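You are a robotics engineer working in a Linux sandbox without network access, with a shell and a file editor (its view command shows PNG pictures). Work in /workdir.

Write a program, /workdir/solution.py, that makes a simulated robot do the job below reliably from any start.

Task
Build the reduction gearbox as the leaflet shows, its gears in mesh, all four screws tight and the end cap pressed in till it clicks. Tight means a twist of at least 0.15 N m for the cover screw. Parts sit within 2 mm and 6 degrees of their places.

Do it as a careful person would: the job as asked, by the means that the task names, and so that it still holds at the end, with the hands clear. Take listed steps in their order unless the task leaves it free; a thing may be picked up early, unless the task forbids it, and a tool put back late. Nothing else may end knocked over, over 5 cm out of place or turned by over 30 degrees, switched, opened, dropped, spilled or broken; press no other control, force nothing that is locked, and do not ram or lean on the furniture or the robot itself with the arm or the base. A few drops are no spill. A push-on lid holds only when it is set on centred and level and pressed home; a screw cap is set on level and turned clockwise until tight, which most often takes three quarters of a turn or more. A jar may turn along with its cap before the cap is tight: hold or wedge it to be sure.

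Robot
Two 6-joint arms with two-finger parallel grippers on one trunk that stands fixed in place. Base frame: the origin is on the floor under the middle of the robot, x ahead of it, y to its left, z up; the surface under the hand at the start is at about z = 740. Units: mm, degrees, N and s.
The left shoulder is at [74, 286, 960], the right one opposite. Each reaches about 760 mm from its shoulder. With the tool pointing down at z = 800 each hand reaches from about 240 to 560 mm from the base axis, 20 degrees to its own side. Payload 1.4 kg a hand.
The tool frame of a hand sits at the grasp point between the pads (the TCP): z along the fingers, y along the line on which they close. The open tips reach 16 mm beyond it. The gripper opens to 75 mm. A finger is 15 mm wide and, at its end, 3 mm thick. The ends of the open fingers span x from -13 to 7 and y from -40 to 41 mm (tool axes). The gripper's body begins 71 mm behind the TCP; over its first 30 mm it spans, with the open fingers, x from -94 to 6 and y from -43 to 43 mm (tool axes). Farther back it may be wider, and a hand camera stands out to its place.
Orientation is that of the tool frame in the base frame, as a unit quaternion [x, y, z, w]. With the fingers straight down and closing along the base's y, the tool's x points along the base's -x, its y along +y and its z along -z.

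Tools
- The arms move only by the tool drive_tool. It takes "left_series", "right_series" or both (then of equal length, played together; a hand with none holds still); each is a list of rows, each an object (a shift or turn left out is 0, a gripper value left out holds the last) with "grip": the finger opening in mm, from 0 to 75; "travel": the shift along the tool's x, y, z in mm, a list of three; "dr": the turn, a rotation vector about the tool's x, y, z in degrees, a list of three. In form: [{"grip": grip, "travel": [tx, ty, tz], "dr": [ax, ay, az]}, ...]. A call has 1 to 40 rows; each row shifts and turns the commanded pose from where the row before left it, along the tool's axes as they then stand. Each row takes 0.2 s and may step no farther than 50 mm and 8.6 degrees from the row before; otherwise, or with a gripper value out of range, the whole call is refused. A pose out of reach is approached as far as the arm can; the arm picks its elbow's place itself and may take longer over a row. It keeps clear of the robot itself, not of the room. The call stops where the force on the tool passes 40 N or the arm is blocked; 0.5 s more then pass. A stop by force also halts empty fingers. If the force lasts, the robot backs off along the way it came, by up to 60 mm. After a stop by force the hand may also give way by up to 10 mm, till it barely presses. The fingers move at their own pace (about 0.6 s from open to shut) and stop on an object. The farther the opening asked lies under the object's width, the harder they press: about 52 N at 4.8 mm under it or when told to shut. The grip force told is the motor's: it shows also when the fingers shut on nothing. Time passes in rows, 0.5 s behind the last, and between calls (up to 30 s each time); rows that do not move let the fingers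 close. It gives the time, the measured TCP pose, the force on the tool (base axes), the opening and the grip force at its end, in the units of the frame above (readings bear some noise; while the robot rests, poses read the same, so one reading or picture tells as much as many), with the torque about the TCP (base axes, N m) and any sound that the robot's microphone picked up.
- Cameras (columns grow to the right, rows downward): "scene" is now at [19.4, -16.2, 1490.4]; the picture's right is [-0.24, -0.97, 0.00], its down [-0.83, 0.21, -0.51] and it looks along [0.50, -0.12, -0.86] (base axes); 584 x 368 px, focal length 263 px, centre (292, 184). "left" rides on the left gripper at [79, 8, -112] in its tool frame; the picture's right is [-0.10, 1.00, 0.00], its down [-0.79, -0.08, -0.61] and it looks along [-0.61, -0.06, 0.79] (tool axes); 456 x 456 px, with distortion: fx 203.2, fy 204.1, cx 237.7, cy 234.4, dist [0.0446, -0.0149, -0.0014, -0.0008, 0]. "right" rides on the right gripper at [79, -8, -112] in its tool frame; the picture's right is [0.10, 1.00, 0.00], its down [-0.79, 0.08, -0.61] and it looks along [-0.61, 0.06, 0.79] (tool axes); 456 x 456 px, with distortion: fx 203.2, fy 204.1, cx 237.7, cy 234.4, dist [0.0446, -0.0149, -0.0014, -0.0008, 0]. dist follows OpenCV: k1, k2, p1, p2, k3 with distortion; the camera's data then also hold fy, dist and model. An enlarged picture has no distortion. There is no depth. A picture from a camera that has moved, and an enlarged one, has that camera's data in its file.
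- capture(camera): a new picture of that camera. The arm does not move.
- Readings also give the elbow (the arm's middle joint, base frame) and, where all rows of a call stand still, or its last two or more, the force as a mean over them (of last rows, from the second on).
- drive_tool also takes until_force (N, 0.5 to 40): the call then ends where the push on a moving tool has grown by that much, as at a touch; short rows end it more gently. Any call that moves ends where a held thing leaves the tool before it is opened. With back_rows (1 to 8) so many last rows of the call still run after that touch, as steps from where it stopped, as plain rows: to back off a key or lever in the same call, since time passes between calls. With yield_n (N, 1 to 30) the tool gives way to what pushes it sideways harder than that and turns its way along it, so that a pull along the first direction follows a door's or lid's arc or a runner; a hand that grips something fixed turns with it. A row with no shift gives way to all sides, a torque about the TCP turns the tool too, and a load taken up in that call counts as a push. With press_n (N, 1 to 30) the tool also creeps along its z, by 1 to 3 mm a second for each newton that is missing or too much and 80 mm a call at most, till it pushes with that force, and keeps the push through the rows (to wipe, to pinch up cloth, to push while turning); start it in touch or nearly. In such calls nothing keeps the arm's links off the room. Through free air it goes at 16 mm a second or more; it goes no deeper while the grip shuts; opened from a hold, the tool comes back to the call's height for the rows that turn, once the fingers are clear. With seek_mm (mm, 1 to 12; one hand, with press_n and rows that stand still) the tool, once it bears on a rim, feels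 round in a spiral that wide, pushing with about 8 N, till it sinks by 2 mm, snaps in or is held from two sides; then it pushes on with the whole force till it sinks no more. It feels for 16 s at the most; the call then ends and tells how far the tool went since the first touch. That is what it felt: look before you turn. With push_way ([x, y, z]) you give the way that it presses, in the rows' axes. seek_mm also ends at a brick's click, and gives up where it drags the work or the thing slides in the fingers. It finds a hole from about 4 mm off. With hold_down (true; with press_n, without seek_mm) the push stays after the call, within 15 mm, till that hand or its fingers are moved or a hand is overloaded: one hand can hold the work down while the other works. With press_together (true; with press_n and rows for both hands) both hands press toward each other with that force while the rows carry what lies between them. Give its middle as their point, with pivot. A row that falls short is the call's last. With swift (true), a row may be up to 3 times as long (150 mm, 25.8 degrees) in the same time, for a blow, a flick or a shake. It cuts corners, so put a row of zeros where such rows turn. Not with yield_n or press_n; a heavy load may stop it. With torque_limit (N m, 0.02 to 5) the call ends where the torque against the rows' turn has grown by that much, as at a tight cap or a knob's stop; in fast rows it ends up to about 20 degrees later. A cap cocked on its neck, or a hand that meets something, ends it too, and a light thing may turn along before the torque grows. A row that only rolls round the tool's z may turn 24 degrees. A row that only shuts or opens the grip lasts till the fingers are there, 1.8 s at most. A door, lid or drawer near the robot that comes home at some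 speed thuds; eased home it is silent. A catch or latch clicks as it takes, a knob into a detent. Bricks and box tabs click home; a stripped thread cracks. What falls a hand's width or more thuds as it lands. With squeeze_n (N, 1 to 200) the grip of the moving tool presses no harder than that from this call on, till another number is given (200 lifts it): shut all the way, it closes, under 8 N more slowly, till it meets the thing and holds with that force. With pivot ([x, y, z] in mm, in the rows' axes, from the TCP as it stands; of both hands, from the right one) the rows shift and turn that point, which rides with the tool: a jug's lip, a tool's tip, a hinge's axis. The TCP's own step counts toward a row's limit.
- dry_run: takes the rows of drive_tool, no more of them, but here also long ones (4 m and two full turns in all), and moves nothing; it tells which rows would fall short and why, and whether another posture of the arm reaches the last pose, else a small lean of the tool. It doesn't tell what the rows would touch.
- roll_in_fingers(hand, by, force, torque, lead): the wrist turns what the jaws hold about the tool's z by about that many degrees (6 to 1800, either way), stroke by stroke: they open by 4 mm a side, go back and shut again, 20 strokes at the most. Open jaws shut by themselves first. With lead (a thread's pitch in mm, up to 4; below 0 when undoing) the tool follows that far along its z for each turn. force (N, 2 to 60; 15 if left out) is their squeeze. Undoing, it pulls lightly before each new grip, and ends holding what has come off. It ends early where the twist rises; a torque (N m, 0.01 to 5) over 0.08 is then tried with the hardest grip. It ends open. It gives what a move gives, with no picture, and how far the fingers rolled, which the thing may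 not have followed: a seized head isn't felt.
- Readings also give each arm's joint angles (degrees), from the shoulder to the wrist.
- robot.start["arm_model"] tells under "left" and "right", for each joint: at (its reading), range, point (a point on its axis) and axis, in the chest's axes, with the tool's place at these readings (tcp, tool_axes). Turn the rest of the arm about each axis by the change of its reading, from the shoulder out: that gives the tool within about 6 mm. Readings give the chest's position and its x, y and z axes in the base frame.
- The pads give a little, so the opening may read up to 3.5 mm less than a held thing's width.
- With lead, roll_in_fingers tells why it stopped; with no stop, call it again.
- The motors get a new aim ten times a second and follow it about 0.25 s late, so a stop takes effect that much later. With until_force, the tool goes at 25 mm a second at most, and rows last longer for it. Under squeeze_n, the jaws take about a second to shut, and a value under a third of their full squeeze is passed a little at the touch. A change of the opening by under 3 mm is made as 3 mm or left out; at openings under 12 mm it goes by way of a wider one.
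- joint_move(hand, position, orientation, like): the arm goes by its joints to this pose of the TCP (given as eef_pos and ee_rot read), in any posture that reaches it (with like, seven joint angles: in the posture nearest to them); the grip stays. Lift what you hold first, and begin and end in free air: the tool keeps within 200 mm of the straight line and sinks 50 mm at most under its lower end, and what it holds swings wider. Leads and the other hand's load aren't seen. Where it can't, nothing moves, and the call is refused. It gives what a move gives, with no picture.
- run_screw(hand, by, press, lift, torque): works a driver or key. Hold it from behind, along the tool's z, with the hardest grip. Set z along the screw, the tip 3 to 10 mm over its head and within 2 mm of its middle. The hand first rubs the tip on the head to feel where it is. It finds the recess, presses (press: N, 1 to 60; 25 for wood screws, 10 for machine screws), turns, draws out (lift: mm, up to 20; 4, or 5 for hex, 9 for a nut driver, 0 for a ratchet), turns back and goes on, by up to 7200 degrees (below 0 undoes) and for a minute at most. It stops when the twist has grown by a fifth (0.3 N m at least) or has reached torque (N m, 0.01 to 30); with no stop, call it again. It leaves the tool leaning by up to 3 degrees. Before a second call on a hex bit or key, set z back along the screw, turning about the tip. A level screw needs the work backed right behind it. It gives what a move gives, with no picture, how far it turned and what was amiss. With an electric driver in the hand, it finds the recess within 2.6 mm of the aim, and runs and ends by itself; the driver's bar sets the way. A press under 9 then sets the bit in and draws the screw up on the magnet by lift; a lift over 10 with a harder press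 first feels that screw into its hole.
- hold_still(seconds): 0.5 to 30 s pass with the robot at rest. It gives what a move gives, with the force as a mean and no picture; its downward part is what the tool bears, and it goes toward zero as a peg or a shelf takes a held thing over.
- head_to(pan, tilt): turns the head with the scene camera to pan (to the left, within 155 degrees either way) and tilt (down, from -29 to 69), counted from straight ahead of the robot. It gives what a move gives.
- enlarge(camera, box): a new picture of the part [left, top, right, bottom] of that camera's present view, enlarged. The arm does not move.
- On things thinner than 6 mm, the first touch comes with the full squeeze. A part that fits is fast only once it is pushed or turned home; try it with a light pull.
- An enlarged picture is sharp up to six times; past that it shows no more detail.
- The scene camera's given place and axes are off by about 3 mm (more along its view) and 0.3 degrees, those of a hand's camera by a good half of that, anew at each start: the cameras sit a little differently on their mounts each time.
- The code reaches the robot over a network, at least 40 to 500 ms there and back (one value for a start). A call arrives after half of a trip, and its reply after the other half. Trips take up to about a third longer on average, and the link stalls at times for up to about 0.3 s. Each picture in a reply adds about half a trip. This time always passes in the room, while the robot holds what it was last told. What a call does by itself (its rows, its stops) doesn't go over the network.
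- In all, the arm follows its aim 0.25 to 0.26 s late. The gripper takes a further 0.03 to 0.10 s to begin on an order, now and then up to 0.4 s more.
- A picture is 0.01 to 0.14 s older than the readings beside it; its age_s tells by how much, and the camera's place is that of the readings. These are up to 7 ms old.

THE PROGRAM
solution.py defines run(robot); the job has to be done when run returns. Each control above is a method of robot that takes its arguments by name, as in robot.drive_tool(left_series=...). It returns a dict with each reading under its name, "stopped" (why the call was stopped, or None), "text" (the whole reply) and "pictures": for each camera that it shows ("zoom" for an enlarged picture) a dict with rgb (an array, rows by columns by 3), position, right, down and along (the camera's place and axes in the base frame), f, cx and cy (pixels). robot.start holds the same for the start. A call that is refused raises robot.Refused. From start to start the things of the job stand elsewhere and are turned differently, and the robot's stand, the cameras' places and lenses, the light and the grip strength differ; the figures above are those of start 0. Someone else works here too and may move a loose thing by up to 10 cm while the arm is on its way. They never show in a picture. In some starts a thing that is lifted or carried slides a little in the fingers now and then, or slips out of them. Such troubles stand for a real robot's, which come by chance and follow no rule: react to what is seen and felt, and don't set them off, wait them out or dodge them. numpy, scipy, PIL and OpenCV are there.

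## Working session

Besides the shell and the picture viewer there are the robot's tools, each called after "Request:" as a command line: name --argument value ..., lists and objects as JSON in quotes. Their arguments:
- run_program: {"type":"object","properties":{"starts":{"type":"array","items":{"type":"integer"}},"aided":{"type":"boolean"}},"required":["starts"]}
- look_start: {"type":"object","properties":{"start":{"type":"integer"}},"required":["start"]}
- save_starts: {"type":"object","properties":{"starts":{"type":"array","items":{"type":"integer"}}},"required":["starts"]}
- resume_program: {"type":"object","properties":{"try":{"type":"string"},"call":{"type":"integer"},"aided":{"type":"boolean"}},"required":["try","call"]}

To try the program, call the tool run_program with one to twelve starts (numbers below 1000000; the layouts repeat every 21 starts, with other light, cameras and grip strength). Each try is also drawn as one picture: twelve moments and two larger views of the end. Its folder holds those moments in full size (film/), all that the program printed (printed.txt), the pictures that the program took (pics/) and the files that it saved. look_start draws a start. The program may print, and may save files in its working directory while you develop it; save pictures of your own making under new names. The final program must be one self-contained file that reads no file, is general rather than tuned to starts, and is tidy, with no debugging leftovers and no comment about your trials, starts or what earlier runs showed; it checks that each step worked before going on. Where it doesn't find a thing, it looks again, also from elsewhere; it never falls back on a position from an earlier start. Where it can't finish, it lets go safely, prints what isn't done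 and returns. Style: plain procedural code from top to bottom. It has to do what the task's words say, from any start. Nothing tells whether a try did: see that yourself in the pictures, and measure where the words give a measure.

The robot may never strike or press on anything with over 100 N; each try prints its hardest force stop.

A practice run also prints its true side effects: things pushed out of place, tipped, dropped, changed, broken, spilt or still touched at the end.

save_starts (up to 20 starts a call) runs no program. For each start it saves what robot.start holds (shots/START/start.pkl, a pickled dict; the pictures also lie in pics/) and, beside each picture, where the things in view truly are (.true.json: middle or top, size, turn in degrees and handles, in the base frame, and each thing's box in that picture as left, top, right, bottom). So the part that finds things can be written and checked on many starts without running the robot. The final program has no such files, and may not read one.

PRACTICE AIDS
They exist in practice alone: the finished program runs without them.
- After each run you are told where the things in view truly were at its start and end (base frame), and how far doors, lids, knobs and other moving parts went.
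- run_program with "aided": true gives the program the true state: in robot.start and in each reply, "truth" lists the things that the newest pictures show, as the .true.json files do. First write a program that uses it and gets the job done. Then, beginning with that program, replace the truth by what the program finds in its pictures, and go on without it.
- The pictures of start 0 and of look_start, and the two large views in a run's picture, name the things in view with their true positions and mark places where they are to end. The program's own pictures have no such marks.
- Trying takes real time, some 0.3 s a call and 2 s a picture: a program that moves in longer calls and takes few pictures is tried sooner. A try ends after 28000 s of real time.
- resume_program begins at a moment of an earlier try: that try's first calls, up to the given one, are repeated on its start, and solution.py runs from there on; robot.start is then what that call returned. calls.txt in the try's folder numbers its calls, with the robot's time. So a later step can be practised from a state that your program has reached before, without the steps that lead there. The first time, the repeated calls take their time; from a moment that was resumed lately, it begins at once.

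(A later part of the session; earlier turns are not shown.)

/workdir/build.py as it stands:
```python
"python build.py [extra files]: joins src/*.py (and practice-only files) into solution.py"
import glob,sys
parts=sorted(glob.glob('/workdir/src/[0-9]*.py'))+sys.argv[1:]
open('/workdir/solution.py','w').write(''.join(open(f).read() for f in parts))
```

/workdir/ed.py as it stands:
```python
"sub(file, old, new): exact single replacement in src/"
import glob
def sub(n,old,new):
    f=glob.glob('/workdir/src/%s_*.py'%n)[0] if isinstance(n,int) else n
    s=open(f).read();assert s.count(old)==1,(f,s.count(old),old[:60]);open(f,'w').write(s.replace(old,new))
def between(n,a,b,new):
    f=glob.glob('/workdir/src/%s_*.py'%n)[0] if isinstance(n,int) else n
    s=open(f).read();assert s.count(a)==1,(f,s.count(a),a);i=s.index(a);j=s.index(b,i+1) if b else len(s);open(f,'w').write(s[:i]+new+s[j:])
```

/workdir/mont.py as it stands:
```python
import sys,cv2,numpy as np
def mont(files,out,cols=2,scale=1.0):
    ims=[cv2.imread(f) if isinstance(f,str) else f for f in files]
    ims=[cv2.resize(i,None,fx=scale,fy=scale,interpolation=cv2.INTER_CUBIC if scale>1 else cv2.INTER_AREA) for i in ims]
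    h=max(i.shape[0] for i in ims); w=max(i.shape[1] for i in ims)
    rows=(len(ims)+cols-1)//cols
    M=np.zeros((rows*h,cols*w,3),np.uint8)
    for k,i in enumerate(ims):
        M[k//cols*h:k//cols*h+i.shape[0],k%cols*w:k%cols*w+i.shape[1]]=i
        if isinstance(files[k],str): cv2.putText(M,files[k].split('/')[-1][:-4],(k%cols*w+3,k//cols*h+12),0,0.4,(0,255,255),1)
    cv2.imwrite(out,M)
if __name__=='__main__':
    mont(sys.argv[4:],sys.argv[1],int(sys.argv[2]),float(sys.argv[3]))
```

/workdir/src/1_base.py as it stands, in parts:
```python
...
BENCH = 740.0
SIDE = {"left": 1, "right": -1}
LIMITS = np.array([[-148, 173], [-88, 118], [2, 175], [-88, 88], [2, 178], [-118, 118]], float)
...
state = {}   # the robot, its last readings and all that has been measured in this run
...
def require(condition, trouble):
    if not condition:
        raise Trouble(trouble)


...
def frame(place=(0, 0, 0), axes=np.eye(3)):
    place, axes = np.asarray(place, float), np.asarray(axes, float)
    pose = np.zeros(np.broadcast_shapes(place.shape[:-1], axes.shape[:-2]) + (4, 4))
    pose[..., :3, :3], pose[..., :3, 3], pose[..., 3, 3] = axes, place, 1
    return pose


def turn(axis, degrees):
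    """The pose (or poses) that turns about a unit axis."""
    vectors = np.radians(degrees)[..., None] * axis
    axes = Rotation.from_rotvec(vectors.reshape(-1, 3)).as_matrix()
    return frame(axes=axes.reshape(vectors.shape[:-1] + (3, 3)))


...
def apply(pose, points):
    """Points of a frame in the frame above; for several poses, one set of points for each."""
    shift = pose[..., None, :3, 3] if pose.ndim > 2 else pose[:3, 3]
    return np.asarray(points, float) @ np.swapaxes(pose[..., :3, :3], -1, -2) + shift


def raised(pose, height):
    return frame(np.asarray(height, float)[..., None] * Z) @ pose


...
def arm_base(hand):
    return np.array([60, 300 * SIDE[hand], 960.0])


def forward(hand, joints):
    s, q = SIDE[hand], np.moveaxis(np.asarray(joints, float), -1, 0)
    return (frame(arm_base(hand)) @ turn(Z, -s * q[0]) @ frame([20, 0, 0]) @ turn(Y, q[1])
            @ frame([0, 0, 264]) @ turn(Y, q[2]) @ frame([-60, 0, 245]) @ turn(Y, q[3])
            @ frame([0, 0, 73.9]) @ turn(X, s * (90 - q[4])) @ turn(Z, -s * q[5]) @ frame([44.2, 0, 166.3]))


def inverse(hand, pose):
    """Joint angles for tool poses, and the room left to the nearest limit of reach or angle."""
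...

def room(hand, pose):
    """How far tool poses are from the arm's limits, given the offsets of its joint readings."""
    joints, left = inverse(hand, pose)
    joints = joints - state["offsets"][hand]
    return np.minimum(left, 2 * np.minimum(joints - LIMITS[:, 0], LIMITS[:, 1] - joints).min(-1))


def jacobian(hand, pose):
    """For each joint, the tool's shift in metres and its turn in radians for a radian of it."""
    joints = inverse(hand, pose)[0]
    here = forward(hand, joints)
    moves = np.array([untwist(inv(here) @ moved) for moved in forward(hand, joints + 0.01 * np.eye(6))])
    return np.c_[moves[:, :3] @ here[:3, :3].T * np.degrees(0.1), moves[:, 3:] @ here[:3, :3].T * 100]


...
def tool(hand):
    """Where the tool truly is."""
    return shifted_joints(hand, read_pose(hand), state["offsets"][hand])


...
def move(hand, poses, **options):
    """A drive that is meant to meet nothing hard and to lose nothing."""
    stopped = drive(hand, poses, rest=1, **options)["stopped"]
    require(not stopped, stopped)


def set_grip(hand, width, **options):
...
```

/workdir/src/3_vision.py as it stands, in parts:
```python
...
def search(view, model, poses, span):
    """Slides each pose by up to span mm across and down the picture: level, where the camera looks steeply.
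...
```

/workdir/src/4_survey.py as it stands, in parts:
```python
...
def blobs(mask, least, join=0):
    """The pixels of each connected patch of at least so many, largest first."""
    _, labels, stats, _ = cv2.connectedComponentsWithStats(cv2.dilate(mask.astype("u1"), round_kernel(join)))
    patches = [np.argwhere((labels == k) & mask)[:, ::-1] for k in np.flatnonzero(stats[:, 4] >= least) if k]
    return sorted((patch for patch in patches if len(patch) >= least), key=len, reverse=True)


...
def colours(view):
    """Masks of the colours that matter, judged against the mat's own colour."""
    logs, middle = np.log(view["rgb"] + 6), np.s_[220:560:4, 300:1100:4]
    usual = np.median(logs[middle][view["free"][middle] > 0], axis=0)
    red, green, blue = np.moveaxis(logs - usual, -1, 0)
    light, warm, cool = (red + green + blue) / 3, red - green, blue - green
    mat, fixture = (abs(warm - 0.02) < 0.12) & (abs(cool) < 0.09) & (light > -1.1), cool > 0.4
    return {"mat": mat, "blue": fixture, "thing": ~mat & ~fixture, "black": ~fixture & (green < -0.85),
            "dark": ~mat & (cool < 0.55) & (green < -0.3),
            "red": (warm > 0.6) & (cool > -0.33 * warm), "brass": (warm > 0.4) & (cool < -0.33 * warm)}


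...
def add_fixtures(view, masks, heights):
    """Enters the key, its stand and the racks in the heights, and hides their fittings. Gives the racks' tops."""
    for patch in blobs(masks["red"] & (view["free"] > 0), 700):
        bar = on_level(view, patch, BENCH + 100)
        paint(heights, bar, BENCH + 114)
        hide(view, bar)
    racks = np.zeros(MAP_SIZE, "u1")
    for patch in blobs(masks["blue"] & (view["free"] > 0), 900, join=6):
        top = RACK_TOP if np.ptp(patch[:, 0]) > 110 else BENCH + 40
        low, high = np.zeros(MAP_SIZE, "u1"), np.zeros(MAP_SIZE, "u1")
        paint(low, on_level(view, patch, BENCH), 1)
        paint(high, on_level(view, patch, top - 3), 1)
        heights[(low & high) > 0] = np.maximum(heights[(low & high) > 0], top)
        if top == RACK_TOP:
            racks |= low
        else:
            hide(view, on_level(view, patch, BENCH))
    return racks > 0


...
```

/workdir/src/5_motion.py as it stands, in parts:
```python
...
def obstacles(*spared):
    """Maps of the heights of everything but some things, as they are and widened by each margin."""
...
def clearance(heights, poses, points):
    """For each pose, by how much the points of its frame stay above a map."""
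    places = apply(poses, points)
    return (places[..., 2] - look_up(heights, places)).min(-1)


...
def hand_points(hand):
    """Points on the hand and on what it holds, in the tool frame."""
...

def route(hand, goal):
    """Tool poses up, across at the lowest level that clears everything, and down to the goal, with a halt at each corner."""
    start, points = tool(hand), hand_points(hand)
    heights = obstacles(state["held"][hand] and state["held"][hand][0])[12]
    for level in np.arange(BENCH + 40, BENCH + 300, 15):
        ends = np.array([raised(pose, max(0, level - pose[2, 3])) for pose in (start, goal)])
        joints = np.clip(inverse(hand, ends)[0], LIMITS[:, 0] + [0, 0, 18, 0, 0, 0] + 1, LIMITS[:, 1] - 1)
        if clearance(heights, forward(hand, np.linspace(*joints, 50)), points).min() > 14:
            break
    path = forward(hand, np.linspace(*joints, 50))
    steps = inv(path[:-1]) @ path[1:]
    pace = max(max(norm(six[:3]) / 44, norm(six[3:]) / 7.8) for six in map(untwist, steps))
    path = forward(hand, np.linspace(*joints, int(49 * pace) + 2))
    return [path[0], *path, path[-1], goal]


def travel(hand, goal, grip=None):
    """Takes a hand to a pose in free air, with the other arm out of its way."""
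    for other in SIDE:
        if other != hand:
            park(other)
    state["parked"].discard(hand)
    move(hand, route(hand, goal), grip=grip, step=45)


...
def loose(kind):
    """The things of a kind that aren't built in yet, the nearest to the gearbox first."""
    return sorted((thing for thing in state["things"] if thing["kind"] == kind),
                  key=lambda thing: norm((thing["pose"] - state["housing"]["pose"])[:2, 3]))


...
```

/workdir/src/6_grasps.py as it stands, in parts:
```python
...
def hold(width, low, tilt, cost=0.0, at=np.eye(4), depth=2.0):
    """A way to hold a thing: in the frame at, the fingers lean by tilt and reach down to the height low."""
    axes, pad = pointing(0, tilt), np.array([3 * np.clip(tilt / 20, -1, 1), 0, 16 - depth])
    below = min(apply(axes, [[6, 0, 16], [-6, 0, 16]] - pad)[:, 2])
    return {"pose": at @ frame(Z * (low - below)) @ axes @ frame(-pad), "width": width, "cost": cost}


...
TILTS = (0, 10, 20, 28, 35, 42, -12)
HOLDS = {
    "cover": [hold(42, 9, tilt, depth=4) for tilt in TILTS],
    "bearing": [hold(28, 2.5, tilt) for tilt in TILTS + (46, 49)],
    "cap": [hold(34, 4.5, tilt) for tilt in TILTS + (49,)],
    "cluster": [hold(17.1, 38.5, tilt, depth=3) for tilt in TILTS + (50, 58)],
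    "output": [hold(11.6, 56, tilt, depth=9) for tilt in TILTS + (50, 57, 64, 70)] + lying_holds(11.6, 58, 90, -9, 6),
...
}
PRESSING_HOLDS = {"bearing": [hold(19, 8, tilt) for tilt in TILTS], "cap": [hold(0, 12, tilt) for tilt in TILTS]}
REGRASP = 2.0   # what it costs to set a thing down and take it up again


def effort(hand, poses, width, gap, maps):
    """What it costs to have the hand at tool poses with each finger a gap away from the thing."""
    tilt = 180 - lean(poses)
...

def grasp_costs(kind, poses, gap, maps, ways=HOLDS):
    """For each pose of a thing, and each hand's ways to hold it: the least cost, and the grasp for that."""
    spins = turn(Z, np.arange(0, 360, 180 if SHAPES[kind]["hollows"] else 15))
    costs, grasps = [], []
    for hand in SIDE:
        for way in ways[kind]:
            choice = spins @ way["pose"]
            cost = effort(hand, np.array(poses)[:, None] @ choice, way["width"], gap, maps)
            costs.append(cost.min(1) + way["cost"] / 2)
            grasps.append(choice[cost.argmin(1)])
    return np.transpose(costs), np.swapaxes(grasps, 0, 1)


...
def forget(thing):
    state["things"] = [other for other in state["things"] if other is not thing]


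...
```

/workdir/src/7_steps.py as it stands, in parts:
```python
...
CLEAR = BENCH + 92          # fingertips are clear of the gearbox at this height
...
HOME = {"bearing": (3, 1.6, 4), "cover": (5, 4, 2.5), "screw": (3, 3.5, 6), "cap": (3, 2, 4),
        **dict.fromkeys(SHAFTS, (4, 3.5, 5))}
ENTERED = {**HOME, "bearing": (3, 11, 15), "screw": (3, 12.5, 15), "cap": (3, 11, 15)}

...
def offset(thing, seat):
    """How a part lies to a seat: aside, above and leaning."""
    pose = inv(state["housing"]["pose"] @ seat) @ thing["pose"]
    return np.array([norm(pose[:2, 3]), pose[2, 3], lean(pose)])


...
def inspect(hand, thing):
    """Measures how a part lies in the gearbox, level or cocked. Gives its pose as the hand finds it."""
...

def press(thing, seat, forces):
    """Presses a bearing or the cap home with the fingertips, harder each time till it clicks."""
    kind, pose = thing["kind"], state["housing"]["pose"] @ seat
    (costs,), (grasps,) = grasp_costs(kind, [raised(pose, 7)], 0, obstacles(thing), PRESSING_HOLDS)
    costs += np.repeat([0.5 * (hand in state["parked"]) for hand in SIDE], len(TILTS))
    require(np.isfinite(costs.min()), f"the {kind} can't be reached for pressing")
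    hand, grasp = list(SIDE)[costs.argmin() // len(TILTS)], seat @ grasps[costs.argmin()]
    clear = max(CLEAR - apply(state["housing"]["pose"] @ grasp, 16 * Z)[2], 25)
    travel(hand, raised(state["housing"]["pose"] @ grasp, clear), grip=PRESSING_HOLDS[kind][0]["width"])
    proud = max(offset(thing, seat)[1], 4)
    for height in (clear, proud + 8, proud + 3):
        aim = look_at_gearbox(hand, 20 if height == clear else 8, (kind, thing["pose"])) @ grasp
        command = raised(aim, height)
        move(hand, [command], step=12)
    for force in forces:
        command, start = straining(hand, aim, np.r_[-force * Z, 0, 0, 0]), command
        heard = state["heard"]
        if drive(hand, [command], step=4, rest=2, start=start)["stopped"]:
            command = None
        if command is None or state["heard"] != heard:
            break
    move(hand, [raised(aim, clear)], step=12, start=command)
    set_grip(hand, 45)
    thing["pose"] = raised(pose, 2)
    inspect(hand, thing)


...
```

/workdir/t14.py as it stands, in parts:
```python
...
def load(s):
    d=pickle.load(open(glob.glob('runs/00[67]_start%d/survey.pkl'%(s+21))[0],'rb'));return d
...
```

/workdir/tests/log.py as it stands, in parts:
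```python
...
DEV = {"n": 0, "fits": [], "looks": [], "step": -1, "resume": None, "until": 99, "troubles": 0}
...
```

```bash
cd /workdir && cat tests/e.py; cat > t60.py <<'EOF'
from dev import *
D=pickle.load(open('runs/039_start116/dry.pkl','rb'))
print(type(D),len(D)); 
import collections,re
print(collections.Counter(re.sub(r'[-\d.]+','#',str(d[-1]))[:200] for d in D).most_common(12))
print(D[0])
EOF
python t60.py; grep -h SHORT runs/03[5-9]*/log.txt | cut -c1-420 | head
```

```text
def run(robot):
    import re
    wake(robot); state["fixtures"][:] = BENCH + 100
    park("left"); hand = "right"
    move(hand, [frame([430, -250, 900]) @ pointing(0, 10)])
    out = []
    for az in (-40, 0, 30, 60):
        for tilt in (-25, 0, 20, 35, 48):
            for aside in (0, 60, -60):
                for z in (760, 810, 860, 930):
                    poses = [frame(np.r_[arm_base(hand)[:2], z] + r * turn(Z, az)[:3, 0]) @ pointing(az + aside, tilt) for r in range(420, 120, -10)]
                    here, rows = read_pose(hand), []
                    for p in poses:
                        six = untwist(inv(here) @ p); here = p
                        rows.append({"travel": six[:3].tolist(), "dr": six[3:].tolist()})
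                    try: t = robot.dry_run(right_series=rows)["text"]
                    except robot.Refused as e: t = str(e)
                    out.append((az, tilt, aside, z, np.array(poses), t))
    pickle.dump(out, open("dry.pkl", "wb"))
<class 'list'> 240
[('every row is in reach', 24), ("right hand would fall short: row # (row #: the arm would meet the robot's body; short by # mm and # degrees; no clear posture reaches the last pose from here; it does with the tool turned by [#, #, #]", 15), ("right hand would fall short: row #, #, #, #, #, #, #, #, # (row #: the arm would meet the robot's body; short by # mm and # degrees; no clear posture reaches the last pose from here)", 14), ("right hand would fall short: row #, #, #, #, #, #, #, # (row #: the arm would meet the robot's body; short by # mm and # degrees; no clear posture reaches the last pose from here)", 13), ("right hand would fall short: row #, #, #, # (row #: the arm would meet the robot's body; short by # mm and # degrees; no clear posture reaches the last pose from here)", 12), ("right hand would fall short: row #, #, #, #, #, #, # (row #: the arm would meet the robot's body; short by # mm and # degrees; no clear posture reaches the last pose from here)", 12), ("right hand would fall short: row #, # (row #: the arm would meet the robot's body; short by # mm and # degrees; no clear posture reaches the last pose from here; it does with the tool turned by [#, #,", 11), ("right hand would fall short: row #, #, #, #, #, #, #, #, #, #, #, #, #, #, #, # (row #: the arm would meet the robot's body; short by # mm and # degrees; no clear posture reaches the last pose from he", 11), ("right hand would fall short: row #, #, # (row #: the arm would meet the robot's body; short by # mm and # degrees; no clear posture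 reaches the last pose from here)", 10), ("right hand would fall short: row #, #, #, #, #, # (row #: the arm would meet the robot's body; short by # mm and # degrees; no clear posture reaches the last pose from here)", 9), ('right hand would fall short: row #, #, #, #, #, #, # (row #: joint # at its end (# is at the shoulder); short by # mm and # degrees; another posture of the arm reaches the last pose)', 7), ("right hand would fall short: row #, #, #, #, #, #, #, #, #, # (row #: the arm would meet the robot's body; short by # mm and # degrees; no clear posture reaches the last pose from here)", 7)]
(-40, -25, 0, 760, array([[[  -0.69,    0.64,   -0.32,  381.74],
        [   0.58,    0.77,    0.27, -569.97],
        [   0.42,    0.  ,   -0.91,  760.  ],
        [   0.  ,    0.  ,    0.  ,    1.  ]],

       [[  -0.69,    0.64,   -0.32,  374.08],
        [   0.58,    0.77,    0.27, -563.54],
        [   0.42,    0.  ,   -0.91,  760.  ],
        [   0.  ,    0.  ,    0.  ,    1.  ]],

       [[  -0.69,    0.64,   -0.32,  366.42],
        [   0.58,    0.77,    0.27, -557.12],
        [   0.42,    0.  ,   -0.91,  760.  ],
        [   0.  ,    0.  ,    0.  ,    1.  ]],

       [[  -0.69,    0.64,   -0.32,  358.76],
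        [   0.58,    0.77,    0.27, -550.69],
        [   0.42,    0.  ,   -0.91,  760.  ],
        [   0.  ,    0.  ,    0.  ,    1.  ]],

       [[  -0.69,    0.64,   -0.32,  351.1 ],
        [   0.58,    0.77,    0.27, -544.26],
        [   0.42,    0.  ,   -0.91,  760.  ],
        [   0.  ,    0.  ,    0.  ,    1.  ]],

       [[  -0.69,    0.64,   -0.32,  343.44],
        [   0.58,    0.77,    0.27, -537.83],
        [   0.42,    0.  ,   -0.91,  760.  ],
        [   0.  ,    0.  ,    0.  ,    1.  ]],

       [[  -0.69,    0.64,   -0.32,  335.78],
        [   0.58,    0.77,    0.27, -531.4 ],
        [   0.42,    0.  ,   -0.91,  760.  ],
        [   0.  ,    0.  ,    0.  ,    1.  ]],

       [[  -0.69,    0.64,   -0.32,  328.12],
        [   0.58,    0.77,    0.27, -524.98],
        [   0.42,    0.  ,   -0.91,  760.  ],
        [   0.  ,    0.  ,    0.  ,    1.  ]],

       [[  -0.69,    0.64,   -0.32,  320.46],
        [   0.58,    0.77,    0.27, -518.55],
        [   0.42,    0.  ,   -0.91,  760.  ],
        [   0.  ,    0.  ,    0.  ,    1.  ]],

       [[  -0.69,    0.64,   -0.32,  312.79],
        [   0.58,    0.77,    0.27, -512.12],
        [   0.42,    0.  ,   -0.91,  760.  ],
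        [   0.  ,    0.  ,    0.  ,    1.  ]],

       [[  -0.69,    0.64,   -0.32,  305.13],
        [   0.58,    0.77,    0.27, -505.69],
        [   0.42,    0.  ,   -0.91,  760.  ],
        [   0.  ,    0.  ,    0.  ,    1.  ]],

       [[  -0.69,    0.64,   -0.32,  297.47],
        [   0.58,    0.77,    0.27, -499.26],
        [   0.42,    0.  ,   -0.91,  760.  ],
        [   0.  ,    0.  ,    0.  ,    1.  ]],

       [[  -0.69,    0.64,   -0.32,  289.81],
        [   0.58,    0.77,    0.27, -492.84],
        [   0.42,    0.  ,   -0.91,  760.  ],
        [   0.  ,    0.  ,    0.  ,    1.  ]],

       [[  -0.69,    0.64,   -0.32,  282.15],
        [   0.58,    0.77,    0.27, -486.41],
        [   0.42,    0.  ,   -0.91,  760.  ],
        [   0.  ,    0.  ,    0.  ,    1.  ]],

       [[  -0.69,    0.64,   -0.32,  274.49],
        [   0.58,    0.77,    0.27, -479.98],
        [   0.42,    0.  ,   -0.91,  760.  ],
        [   0.  ,    0.  ,    0.  ,    1.  ]],

       [[  -0.69,    0.64,   -0.32,  266.83],
        [   0.58,    0.77,    0.27, -473.55],
        [   0.42,    0.  ,   -0.91,  760.  ],
        [   0.  ,    0.  ,    0.  ,    1.  ]],

       [[  -0.69,    0.64,   -0.32,  259.17],
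        [   0.58,    0.77,    0.27, -467.12],
        [   0.42,    0.  ,   -0.91,  760.  ],
        [   0.  ,    0.  ,    0.  ,    1.  ]],

       [[  -0.69,    0.64,   -0.32,  251.51],
        [   0.58,    0.77,    0.27, -460.7 ],
        [   0.42,    0.  ,   -0.91,  760.  ],
        [   0.  ,    0.  ,    0.  ,    1.  ]],

       [[  -0.69,    0.64,   -0.32,  243.85],
        [   0.58,    0.77,    0.27, -454.27],
        [   0.42,    0.  ,   -0.91,  760.  ],
        [   0.  ,    0.  ,    0.  ,    1.  ]],

       [[  -0.69,    0.64,   -0.32,  236.19],
        [   0.58,    0.77,    0.27, -447.84],
        [   0.42,    0.  ,   -0.91,  760.  ],
        [   0.  ,    0.  ,    0.  ,    1.  ]],

       [[  -0.69,    0.64,   -0.32,  228.53],
        [   0.58,    0.77,    0.27, -441.41],
        [   0.42,    0.  ,   -0.91,  760.  ],
        [   0.  ,    0.  ,    0.  ,    1.  ]],

       [[  -0.69,    0.64,   -0.32,  220.87],
        [   0.58,    0.77,    0.27, -434.99],
        [   0.42,    0.  ,   -0.91,  760.  ],
        [   0.  ,    0.  ,    0.  ,    1.  ]],

       [[  -0.69,    0.64,   -0.32,  213.21],
        [   0.58,    0.77,    0.27, -428.56],
        [   0.42,    0.  ,   -0.91,  760.  ],
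        [   0.  ,    0.  ,    0.  ,    1.  ]],

       [[  -0.69,    0.64,   -0.32,  205.55],
        [   0.58,    0.77,    0.27, -422.13],
        [   0.42,    0.  ,   -0.91,  760.  ],
        [   0.  ,    0.  ,    0.  ,    1.  ]],

       [[  -0.69,    0.64,   -0.32,  197.89],
        [   0.58,    0.77,    0.27, -415.7 ],
        [   0.42,    0.  ,   -0.91,  760.  ],
        [   0.  ,    0.  ,    0.  ,    1.  ]],

       [[  -0.69,    0.64,   -0.32,  190.23],
        [   0.58,    0.77,    0.27, -409.27],
        [   0.42,    0.  ,   -0.91,  760.  ],
        [   0.  ,    0.  ,    0.  ,    1.  ]],

       [[  -0.69,    0.64,   -0.32,  182.57],
        [   0.58,    0.77,    0.27, -402.85],
        [   0.42,    0.  ,   -0.91,  760.  ],
        [   0.  ,    0.  ,    0.  ,    1.  ]],

       [[  -0.69,    0.64,   -0.32,  174.91],
        [   0.58,    0.77,    0.27, -396.42],
        [   0.42,    0.  ,   -0.91,  760.  ],
        [   0.  ,    0.  ,    0.  ,    1.  ]],

       [[  -0.69,    0.64,   -0.32,  167.25],
        [   0.58,    0.77,    0.27, -389.99],
        [   0.42,    0.  ,   -0.91,  760.  ],
        [   0.  ,    0.  ,    0.  ,    1.  ]],

       [[  -0.69,    0.64,   -0.32,  159.59],
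        [   0.58,    0.77,    0.27, -383.56],
        [   0.42,    0.  ,   -0.91,  760.  ],
        [   0.  ,    0.  ,    0.  ,    1.  ]]]), 'right hand would fall short: row 1, 2, 3, 4, 28, 29, 30 (row 1: joint 4 at its end (1 is at the shoulder); short by 46.0 mm and 7.0 degrees; no clear posture reaches the last pose from here; it does with the tool turned by [19.0, 23.0, 0.0] degrees about the base axes)')
[131 282s]    SHORT [ 79. 131.  -2.] at [ 323. -206.  829.] 9 clock: 282.3 left_eef_pos: [87.5, 568.1, 1002.5] left_ee_rot: [-0.664, 0.748, 0.006, 0.008] left_contact_force: [-0.4, 0.4, 0.2] left_wrist_torque: [0.02, -0.01, -0.01] left_opening: 75.0 left_grip_force: 0.0 left_joint angles: [-84.1, 8.2, 0.0, 90.4, 80.2, 89.9, -0.8] left_elbow: [66.0, 357.0, 1221.1] right_eef_pos: [314.4, -21
[125 284s]    SHORT [ 99. 152.  67.] at [ 303. -226.  761.] 9 clock: 284.1 left_eef_pos: [87.4, 568.1, 1002.5] left_ee_rot: [-0.664, 0.748, 0.006, 0.008] left_contact_force: [-0.5, 0.5, -0.4] left_wrist_torque: [0.07, 0.02, 0.02] left_opening: 75.0 left_grip_force: 0.1 left_joint angles: [-84.1, 8.2, 0.0, 90.4, 80.2, 89.9, -0.8] left_elbow: [66.2, 356.8, 1221.1] right_eef_pos: [294.0, -233
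```

```bash
cd /workdir && cat > t60.py <<'EOF'
from dev import *
import re
D=pickle.load(open('runs/039_start116/dry.pkl','rb'))
state['offsets']=dict.fromkeys(SIDE,np.zeros(6))
P=[];L=[]
for az,tilt,aside,z,poses,t in D:
    bad=set()
    m=re.search(r'row ([\d, ]+) \(',t)
    if m: bad={int(k)-1 for k in m.group(1).split(',')}
    r=room('right',poses)
    for k,p in enumerate(poses):
        if r[k]>6: P.append(p);L.append(k in bad)
P=np.array(P);L=np.array(L);print(len(P),L.sum())
pts={'cam':(85,-8,-117),'tip':(0,0,16),'body':(-44,0,-80),'wrist':(-44,0,-166),'back':(-94,0,-70)}
W={k:apply(P,[v])[:,0] for k,v in pts.items()}
import matplotlib; matplotlib.use('Agg'); import matplotlib.pyplot as plt
f,ax=plt.subplots(2,4,figsize=(18,9))
for j,k in enumerate(['cam','tip','body','wrist']):
    w=W[k]
    for i,(a,b) in enumerate(((1,0),(2,0))):
        ax[i,j].scatter(w[L,a],w[L,b],c='r',s=4);ax[i,j].scatter(w[~L,a],w[~L,b],c='g',s=2);ax[i,j].set_title(k);ax[i,j].grid()
plt.savefig('v/a.png',dpi=70)
for c in (170,180,190):
  for b in (200,220,240,260):
    for t in (200,230,260):
        pred=(W['cam'][:,0]<c)|(W['body'][:,0]<b)|(W['tip'][:,0]<t)
        print(c,b,t,'missed',(L&~pred).sum(),'lost',(~L&pred).sum())
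EOF
python t60.py
```

```text
6736 1594Traceback (most recent call last):
  File "/workdir/t60.py", line 16, in <module>
    import matplotlib; matplotlib.use('Agg'); import matplotlib.pyplot as plt
    ^^^^^^^^^^^^^^^^^
ModuleNotFoundError: No module named 'matplotlib'
```

```bash
cd /workdir && python - <<'EOF'
s=open('t60.py').read()
a=s.index('import matplotlib');b=s.index('for c in')
s=s[:a]+'''
ims=[]
for k in ['cam','tip','body','wrist']:
    im=np.full((420,800,3),255,'u1');w=W[k]
    for x in range(100,500,50): cv2.line(im,(0,500-x),(800,500-x),(200,200,200));cv2.putText(im,str(x),(0,500-x),0,.4,(0,0,0))
    for y in range(-700,100,100): cv2.line(im,(y+700,0),(y+700,420),(200,200,200));cv2.putText(im,str(y),(y+700,12),0,.4,(0,0,0))
    for p,l in list(zip(w[L],L[L]))+list(zip(w[~L],L[~L])): cv2.circle(im,(int(p[1]+700),int(500-p[0])),2 if l else 1,(0,0,255) if l else (0,150,0),-1)
    cv2.putText(im,k,(700,400),0,1,(0,0,0));ims.append(im)
cv2.imwrite('v/a.png',np.vstack([np.hstack(ims[:2]),np.hstack(ims[2:])]))
'''+s[b:]
open('t60.py','w').write(s)
EOF
python t60.py
```

```text
6736 1594
170 200 200 missed 137 lost 1133
170 200 230 missed 57 lost 1427
170 200 260 missed 23 lost 1959
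170 220 200 missed 67 lost 1211
170 220 230 missed 41 lost 1439
170 220 260 missed 23 lost 1959
170 240 200 missed 23 lost 1390
170 240 230 missed 21 lost 1554
170 240 260 missed 18 lost 1969
170 260 200 missed 18 lost 1705
170 260 230 missed 18 lost 1815
170 260 260 missed 18 lost 2033
180 200 200 missed 102 lost 1273
180 200 230 missed 30 lost 1547
180 200 260 missed 7 lost 2026
180 220 200 missed 34 lost 1349
180 220 230 missed 16 lost 1557
180 220 260 missed 7 lost 2026
180 240 200 missed 4 lost 1494
180 240 230 missed 2 lost 1646
180 240 260 missed 2 lost 2036
180 260 200 missed 2 lost 1800
180 260 230 missed 2 lost 1902
180 260 260 missed 2 lost 2100
190 200 200 missed 100 lost 1475
190 200 230 missed 28 lost 1709
190 200 260 missed 5 lost 2120
190 220 200 missed 32 lost 1551
190 220 230 missed 14 lost 1719
190 220 260 missed 5 lost 2120
190 240 200 missed 2 lost 1684
190 240 230 missed 0 lost 1796
190 240 260 missed 0 lost 2130
190 260 200 missed 0 lost 1934
190 260 230 missed 0 lost 2012
190 260 260 missed 0 lost 2186
```

View /workdir/v/a.png

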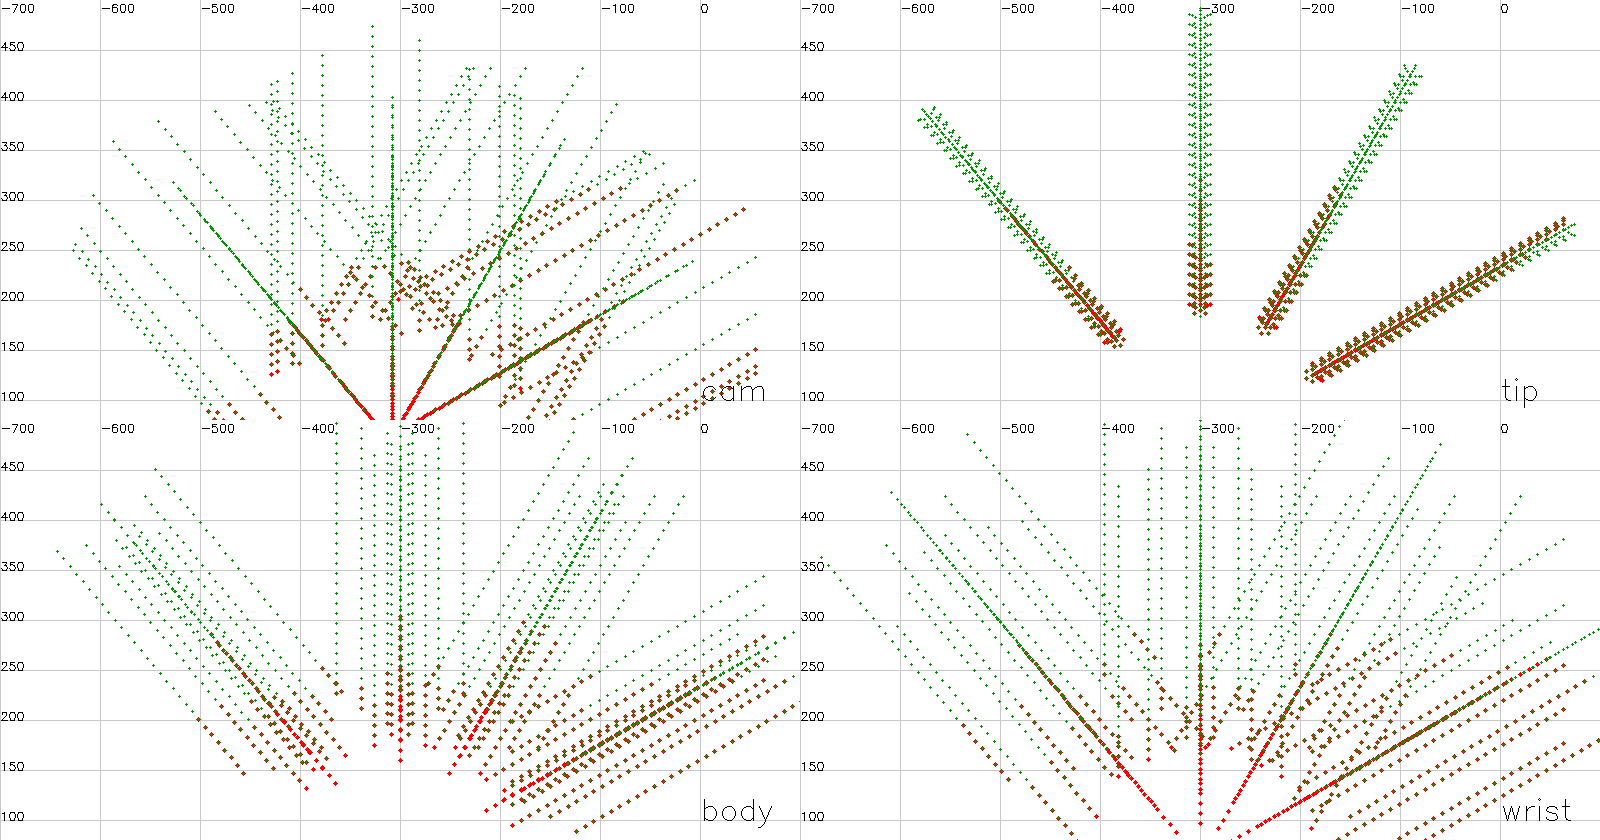

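```bash
cd /workdir && cp -r src src_bak6 && cat > p1.py <<'EOF'
from ed import *
# trunk keep-out
between(1,'def room(hand, pose):','def jacobian','''def trunk_room(pose):
    """How far the hand camera and the gripper keep from the robot's trunk, which is in the way only low down."""
    ahead = apply(pose, [(85, 0, -117), (-44, 0, -80)])[..., 0] - [176, 234]
    return ahead.min(-1) + 3 * np.maximum(pose[..., 2, 3] - 930, 0)


def room(hand, pose):
    """How far tool poses are from the trunk and the arm's limits, given the offsets of its joint readings."""
    joints, left = inverse(hand, pose)
    joints = joints - state["offsets"][hand]
    return np.min([left, 2 * np.minimum(joints - LIMITS[:, 0], LIMITS[:, 1] - joints).min(-1), trunk_room(pose)], 0)


''')
sub(1,'''    require(not stopped, stopped)
''','''    require(not stopped, stopped)
    require(norm((poses[-1] - tool(hand))[:3, 3]) < 30, "the arm doesn't get where it should")
''')
between(5,'def route(hand, goal):','def travel','''def lifted(hand, pose, level):
    """A tool pose brought up to a level, and leaning outward as far as the arm needs to get there."""
    place = np.maximum(pose[:3, 3], [-np.inf, -np.inf, level])
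    axis = np.cross(place - arm_base(hand), Z)
    poses = frame(place) @ turn(axis / norm(axis), np.arange(0, 41, 2)) @ frame(axes=pose[:3, :3])
    return poses[np.minimum(room(hand, poses), 4).argmax()]


def route(hand, goal):
    """Tool poses up, across at the lowest level that clears everything, and down to the goal, with a halt at each corner."""
    start, points = tool(hand), hand_points(hand)
    heights = obstacles(state["held"][hand] and state["held"][hand][0])[12]
    for level in np.arange(BENCH + 40, BENCH + 300, 15):
        ends = np.array([lifted(hand, pose, level) for pose in (start, goal)])
        joints = np.clip(inverse(hand, ends)[0], LIMITS[:, 0] + [0, 0, 18, 0, 0, 0] + 1, LIMITS[:, 1] - 1)
        path = forward(hand, np.linspace(*joints, 50))
        if clearance(heights, path, points).min() > 14 and trunk_room(path).min() > min(0, *trunk_room(ends)) - 5:
            break
    steps = inv(path[:-1]) @ path[1:]
    pace = max(max(norm(six[:3]) / 44, norm(six[3:]) / 7.8) for six in map(untwist, steps))
    path = forward(hand, np.linspace(*joints, int(49 * pace) + 2))
    return [path[0], *path, path[-1], goal]


''')
# survey
sub(4,'"brass": (warm > 0.4)','"brass": (warm > 0.2)')
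sub(4,'for patch in blobs(masks["red"] & (view["free"] > 0), 700):','for patch in blobs(masks["red"] & state["mat"], 700):')
# levelling press
sub(6,'def grasp_costs(kind, poses, gap, maps, ways=HOLDS):','def grasp_costs(kind, poses, gap, maps, ways=None):')
sub(6,'for way in ways[kind]:','for way in ways or HOLDS[kind]:')
sub(6,'''PRESSING_HOLDS = {"bearing": [hold(19, 8, tilt) for tilt in TILTS], "cap": [hold(0, 12, tilt) for tilt in TILTS]}
''','''PRESSING_HOLDS = {
    "bearing": [hold(19, 8, tilt) for tilt in TILTS],
    "cocked": [hold(0, 8, tilt, at=frame(3 * np.sign(tilt) * X), depth=0) for tilt in TILTS],
    "cap": [hold(0, 12, tilt) for tilt in TILTS],
}
''')
between(7,'def press(thing, seat, forces):','    proud = ','''def press(thing, seat, forces):
    """Presses a bearing or the cap home with the fingertips, harder each time till it clicks.
    A cocked bearing is pressed on its high side."""
    kind, pose = thing["kind"], state["housing"]["pose"] @ seat
    cocked, high = offset(thing, seat)[2] > 5 and kind == "bearing", -(inv(pose) @ thing["pose"])[:3, 2] * [1, 1, 0]
    ways, spot = PRESSING_HOLDS["cocked" if cocked else kind], frame(9.5 * high / norm(high) if cocked else 0 * high)
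    (costs,), (grasps,) = grasp_costs(kind, [raised(pose @ spot, 9)], 0, obstacles(thing), ways)
    costs += np.repeat([0.5 * (hand in state["parked"]) for hand in SIDE], len(ways))
    require(np.isfinite(costs.min()), f"the {kind} can't be reached for pressing")
    hand, grasp = list(SIDE)[costs.argmin() // len(ways)], seat @ spot @ grasps[costs.argmin()]
    clear = max(CLEAR - apply(state["housing"]["pose"] @ grasp, 16 * Z)[2], 25)
    travel(hand, raised(state["housing"]["pose"] @ grasp, clear), grip=ways[0]["width"])
''')
sub(7,'proud = max(offset(thing, seat)[1], 4)','proud = max(offset(thing, seat)[1] + 4 * cocked, 4)')
sub(7,'ENTERED = {**HOME, "bearing": (3, 11, 15)','ENTERED = {**HOME, "bearing": (4, 12, 30)')
EOF
python p1.py && cat > tests/e.py <<'EOF'
DEV["resume"] = ("034_start104", 9); DEV["until"] = 9
_old_wake = wake
def wake(robot):
    _old_wake(robot)
    b = loose("bearing")
    forget(min(b, key=lambda t: norm(t["pose"][:2, 3] - [664, 67])))
    state["parked"].discard("left")
    H = state["housing"]["pose"]
    thing = {"kind": "bearing", "pose": H @ frame([0, 0, 58])}
    state["things"].append(thing)
    inspect("left", thing)
EOF
python build.py tests/log.py tests/e.py && python -c "import solution"; sed -n '321,325p' runs/034_start104/calls.txt | cut -c1-150
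```

```text
321 472.5 s enlarge
322 475.0 s enlarge
323 475.2 s enlarge
324 483.1 s drive_tool
325 483.1 s enlarge
```

Request:
resume_program --try "034_start104" --call 323

```text
start 104: the program ran to its end; ended at 568 s after 38 calls; force stops 0; side effects: none; picture: runs/040_start104/film.png
truly, at the start (base frame, mm): gearbox housing middle [379.0, -152.0, 769.0], turned -111.0 degrees; sealed bearing middle [348.0, 111.0, 744.0], turned 156.0 degrees; sealed bearing middle [671.0, 73.0, 744.0], turned -46.0 degrees; sealed bearing middle [433.0, 93.0, 744.0], turned 163.0 degrees; sealed bearing middle [459.0, 337.0, 744.0], turned 17.0 degrees; sealed bearing middle [502.0, -36.0, 744.0], turned -141.0 degrees; sealed bearing middle [409.0, 15.0, 744.0], turned -36.0 degrees; output shaft middle [359.0, 251.0, 780.0], turned 112.0 degrees; cluster gear shaft middle [507.0, 136.0, 768.0], turned -79.0 degrees; input pinion shaft middle [561.0, -77.0, 780.0], turned -50.0 degrees; gearbox cover middle [602.0, -384.0, 749.0], turned -72.0 degrees; end cap middle [514.0, -166.0, 746.0], turned 15.0 degrees; cover screw middle [643.0, -224.0, 745.0], turned -96.0 degrees; cover screw middle [439.0, -390.0, 745.0], turned -100.0 degrees; cover screw middle [400.0, -372.0, 756.0], turned -90.0 degrees; cover screw middle [356.0, -460.0, 745.0], turned 179.0 degrees
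truly, at the end (base frame, mm): gearbox housing middle [379.0, -152.0, 769.0], turned -111.0 degrees; sealed bearing middle [362.0, -194.0, 800.0], turned 122.0 degrees; sealed bearing middle [379.0, -152.0, 800.0], turned -101.0 degrees; sealed bearing middle [395.0, -110.0, 751.0], turned 134.0 degrees; sealed bearing middle [459.0, 337.0, 744.0], turned 17.0 degrees; sealed bearing middle [362.0, -194.0, 751.0], turned -148.0 degrees; sealed bearing middle [379.0, -152.0, 751.0], turned -128.0 degrees; output shaft middle [395.0, -110.0, 788.0], turned 84.0 degrees; cluster gear shaft middle [379.0, -152.0, 776.0], turned -85.0 degrees; input pinion shaft middle [363.0, -194.0, 788.0], turned -58.0 degrees; gearbox cover middle [379.0, -152.0, 799.0], turned 69.0 degrees; end cap middle [514.0, -166.0, 746.0], turned 15.0 degrees; cover screw middle [643.0, -224.0, 745.0], turned -96.0 degrees; cover screw middle [356.0, -460.0, 745.0], turned 179.0 degrees; red hex key middle [490.0, -440.0, 796.0], turned -90.0 degrees
Stopped because enough. Not done: cover bearing, screw, screw, screw, screw, end cap.
```

```bash
cd /workdir && cut -c1-200 runs/040_start104/log.txt; sed -i 's/034_start104/034_start106/; s/\[664, 67\]/[515, 471]/; s/\[0, 0, 58\]/[0, 0, 62]/' tests/e.py; python build.py tests/log.py tests/e.py
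```

```text
[283 475s]    look l gearbox q 0.85 [ 0.6 -0.3  2.1 -0.1  0.1 -0.1]
[284 475s]    look l bearing q 0.42 None
[285 475s]    look l bearing q 0.84 [ -0.9  -1.6   0.5 -12.3  16.8  45.4]
[285 475s]   INSPECT bearing [-0.86 -1.55 58.54] lean 20.3
[285 475s] ==== STEP 9 bearing
[288 493s]    look r gearbox q 0.87 [-0.6 -0.5  0.3  0.  -0.5 -0.2]
[290 497s]    look r gearbox q 0.86 [ 0.2 -0.5  0.9 -0.  -0.5  0. ]
[292 501s]    look r gearbox q 0.86 [ 0.1  0.5  0.6  0.1 -0.4 -0.1]
[293 506s]    strain [-0. -0. -2.  0.  0.  0.] at [ 374.6 -164.7  829.2] aim-here [ 0.   0.5 -9.6] -0.1 F [-0.8, 0.3, 0.5] open 0.0
[294 508s]    strain [-0. -0. -7.  0.  0.  0.] at [ 374.9 -165.2  821.4] aim-here [-0.3  0.9 -1.8] -0.1 F [1.7, -0.6, 13.4] open 0.0
[298 512s]    look r gearbox q 0.85 [ 1.5  0.6  0.9 -0.1 -0.5  0.3]
[299 512s]    look r bearing q 0.99 [-1.5 -1.4 -1.3 -6.9  4.4 -0. ]
[299 512s]   INSPECT bearing [-0.   -0.73 55.75] lean 8.2
[299 512s] TROUBLE the bearing isn't home < ['require', 'install', 'f', 'persist', 'run', 'run']
[306 520s]  SURVEY 14s yaw 67.8 bea[ 369 -155]L8 hou[ 369 -156] bea[454 333] cap[ 504 -171] scr[ 425 -394]L77 scr[ 341 -464]L78 scr[ 387 -376] scr[ 633 -231]L77
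[308 540s]    look r gearbox q 0.81 [-0.5 -0.1  0.2  0.1 -0.3 -0.1]
[310 544s]    look r gearbox q 0.82 [ 0.3 -0.6  0.7 -0.  -0.4  0.1]
[312 549s]    look r gearbox q 0.91 [ 0.5  0.5  0.4 -0.1 -0.5  0. ]
[313 554s]    strain [-0. -0. -2.  0.  0.  0.] at [ 374.5 -164.3  826.8] aim-here [-0.1 -0.3 -7.4] -0.0 F [-1.4, -0.3, 0.6] open 0.0
[314 555s]    strain [-0. -0. -7.  0.  0.  0.] at [ 375.4 -164.3  818.5] aim-here [-0.9 -0.3  0.9] 0.2 F [-0.7, 0.4, 3.9] open 0.0
[318 559s]    look r gearbox q 0.87 [ 0.5  0.2  0.6  0.  -0.4  0. ]
[319 559s]    look r bearing q 0.99 [-0.8 -0.1 -3.1  0.1 -0.2  0. ]
[319 559s]   INSPECT bearing [-0.06  0.09 53.89] lean 0.2
[320 568s] END built 9 troubles 1
```

Request:
resume_program --try "034_start106" --call 353

```text
start 106: the program ran to its end; ended at 655 s after 36 calls; force stops 0; side effects: none; picture: runs/041_start106/film.png
truly, at the start (base frame, mm): gearbox housing middle [508.0, 82.0, 769.0], turned -174.0 degrees; sealed bearing middle [603.0, 249.0, 744.0], turned 80.0 degrees; sealed bearing middle [422.0, 367.0, 744.0], turned -84.0 degrees; sealed bearing middle [516.0, 473.0, 744.0], turned 164.0 degrees; sealed bearing middle [386.0, 456.0, 744.0], turned -108.0 degrees; sealed bearing middle [358.0, 30.0, 744.0], turned 119.0 degrees; sealed bearing middle [717.0, 406.0, 744.0], turned 84.0 degrees; output shaft middle [509.0, 219.0, 780.0], turned -52.0 degrees; cluster gear shaft middle [393.0, 277.0, 768.0], turned -42.0 degrees; input pinion shaft middle [545.0, 445.0, 783.0], turned -141.0 degrees; gearbox cover middle [571.0, -267.0, 749.0], turned 102.0 degrees; end cap middle [539.0, -51.0, 746.0], turned 22.0 degrees; cover screw middle [318.0, -56.0, 745.0], turned 84.0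 degrees; cover screw middle [350.0, -178.0, 756.0], turned -90.0 degrees; cover screw middle [350.0, -222.0, 756.0], turned -90.0 degrees; cover screw middle [292.0, -214.0, 745.0], turned -104.0 degrees
truly, at the end (base frame, mm): gearbox housing middle [426.0, 98.0, 769.0], turned 157.0 degrees; sealed bearing middle [426.0, 98.0, 751.0], turned -16.0 degrees; sealed bearing middle [468.0, 81.0, 751.0], turned -122.0 degrees; sealed bearing middle [426.0, 98.0, 800.0], turned 124.0 degrees; sealed bearing middle [385.0, 115.0, 800.0], turned -165.0 degrees; sealed bearing middle [385.0, 115.0, 751.0], turned 171.0 degrees; output shaft middle [385.0, 115.0, 788.0], turned -55.0 degrees; cluster gear shaft middle [426.0, 98.0, 776.0], turned -65.0 degrees; input pinion shaft middle [468.0, 81.0, 788.0], turned -179.0 degrees; gearbox cover middle [426.0, 98.0, 799.0], turned 157.0 degrees; end cap middle [539.0, -51.0, 746.0], turned 22.0 degrees; cover screw middle [318.0, -56.0, 745.0], turned 84.0 degrees
Stopped because enough. Not done: cover bearing, screw, screw, screw, screw, end cap.
```

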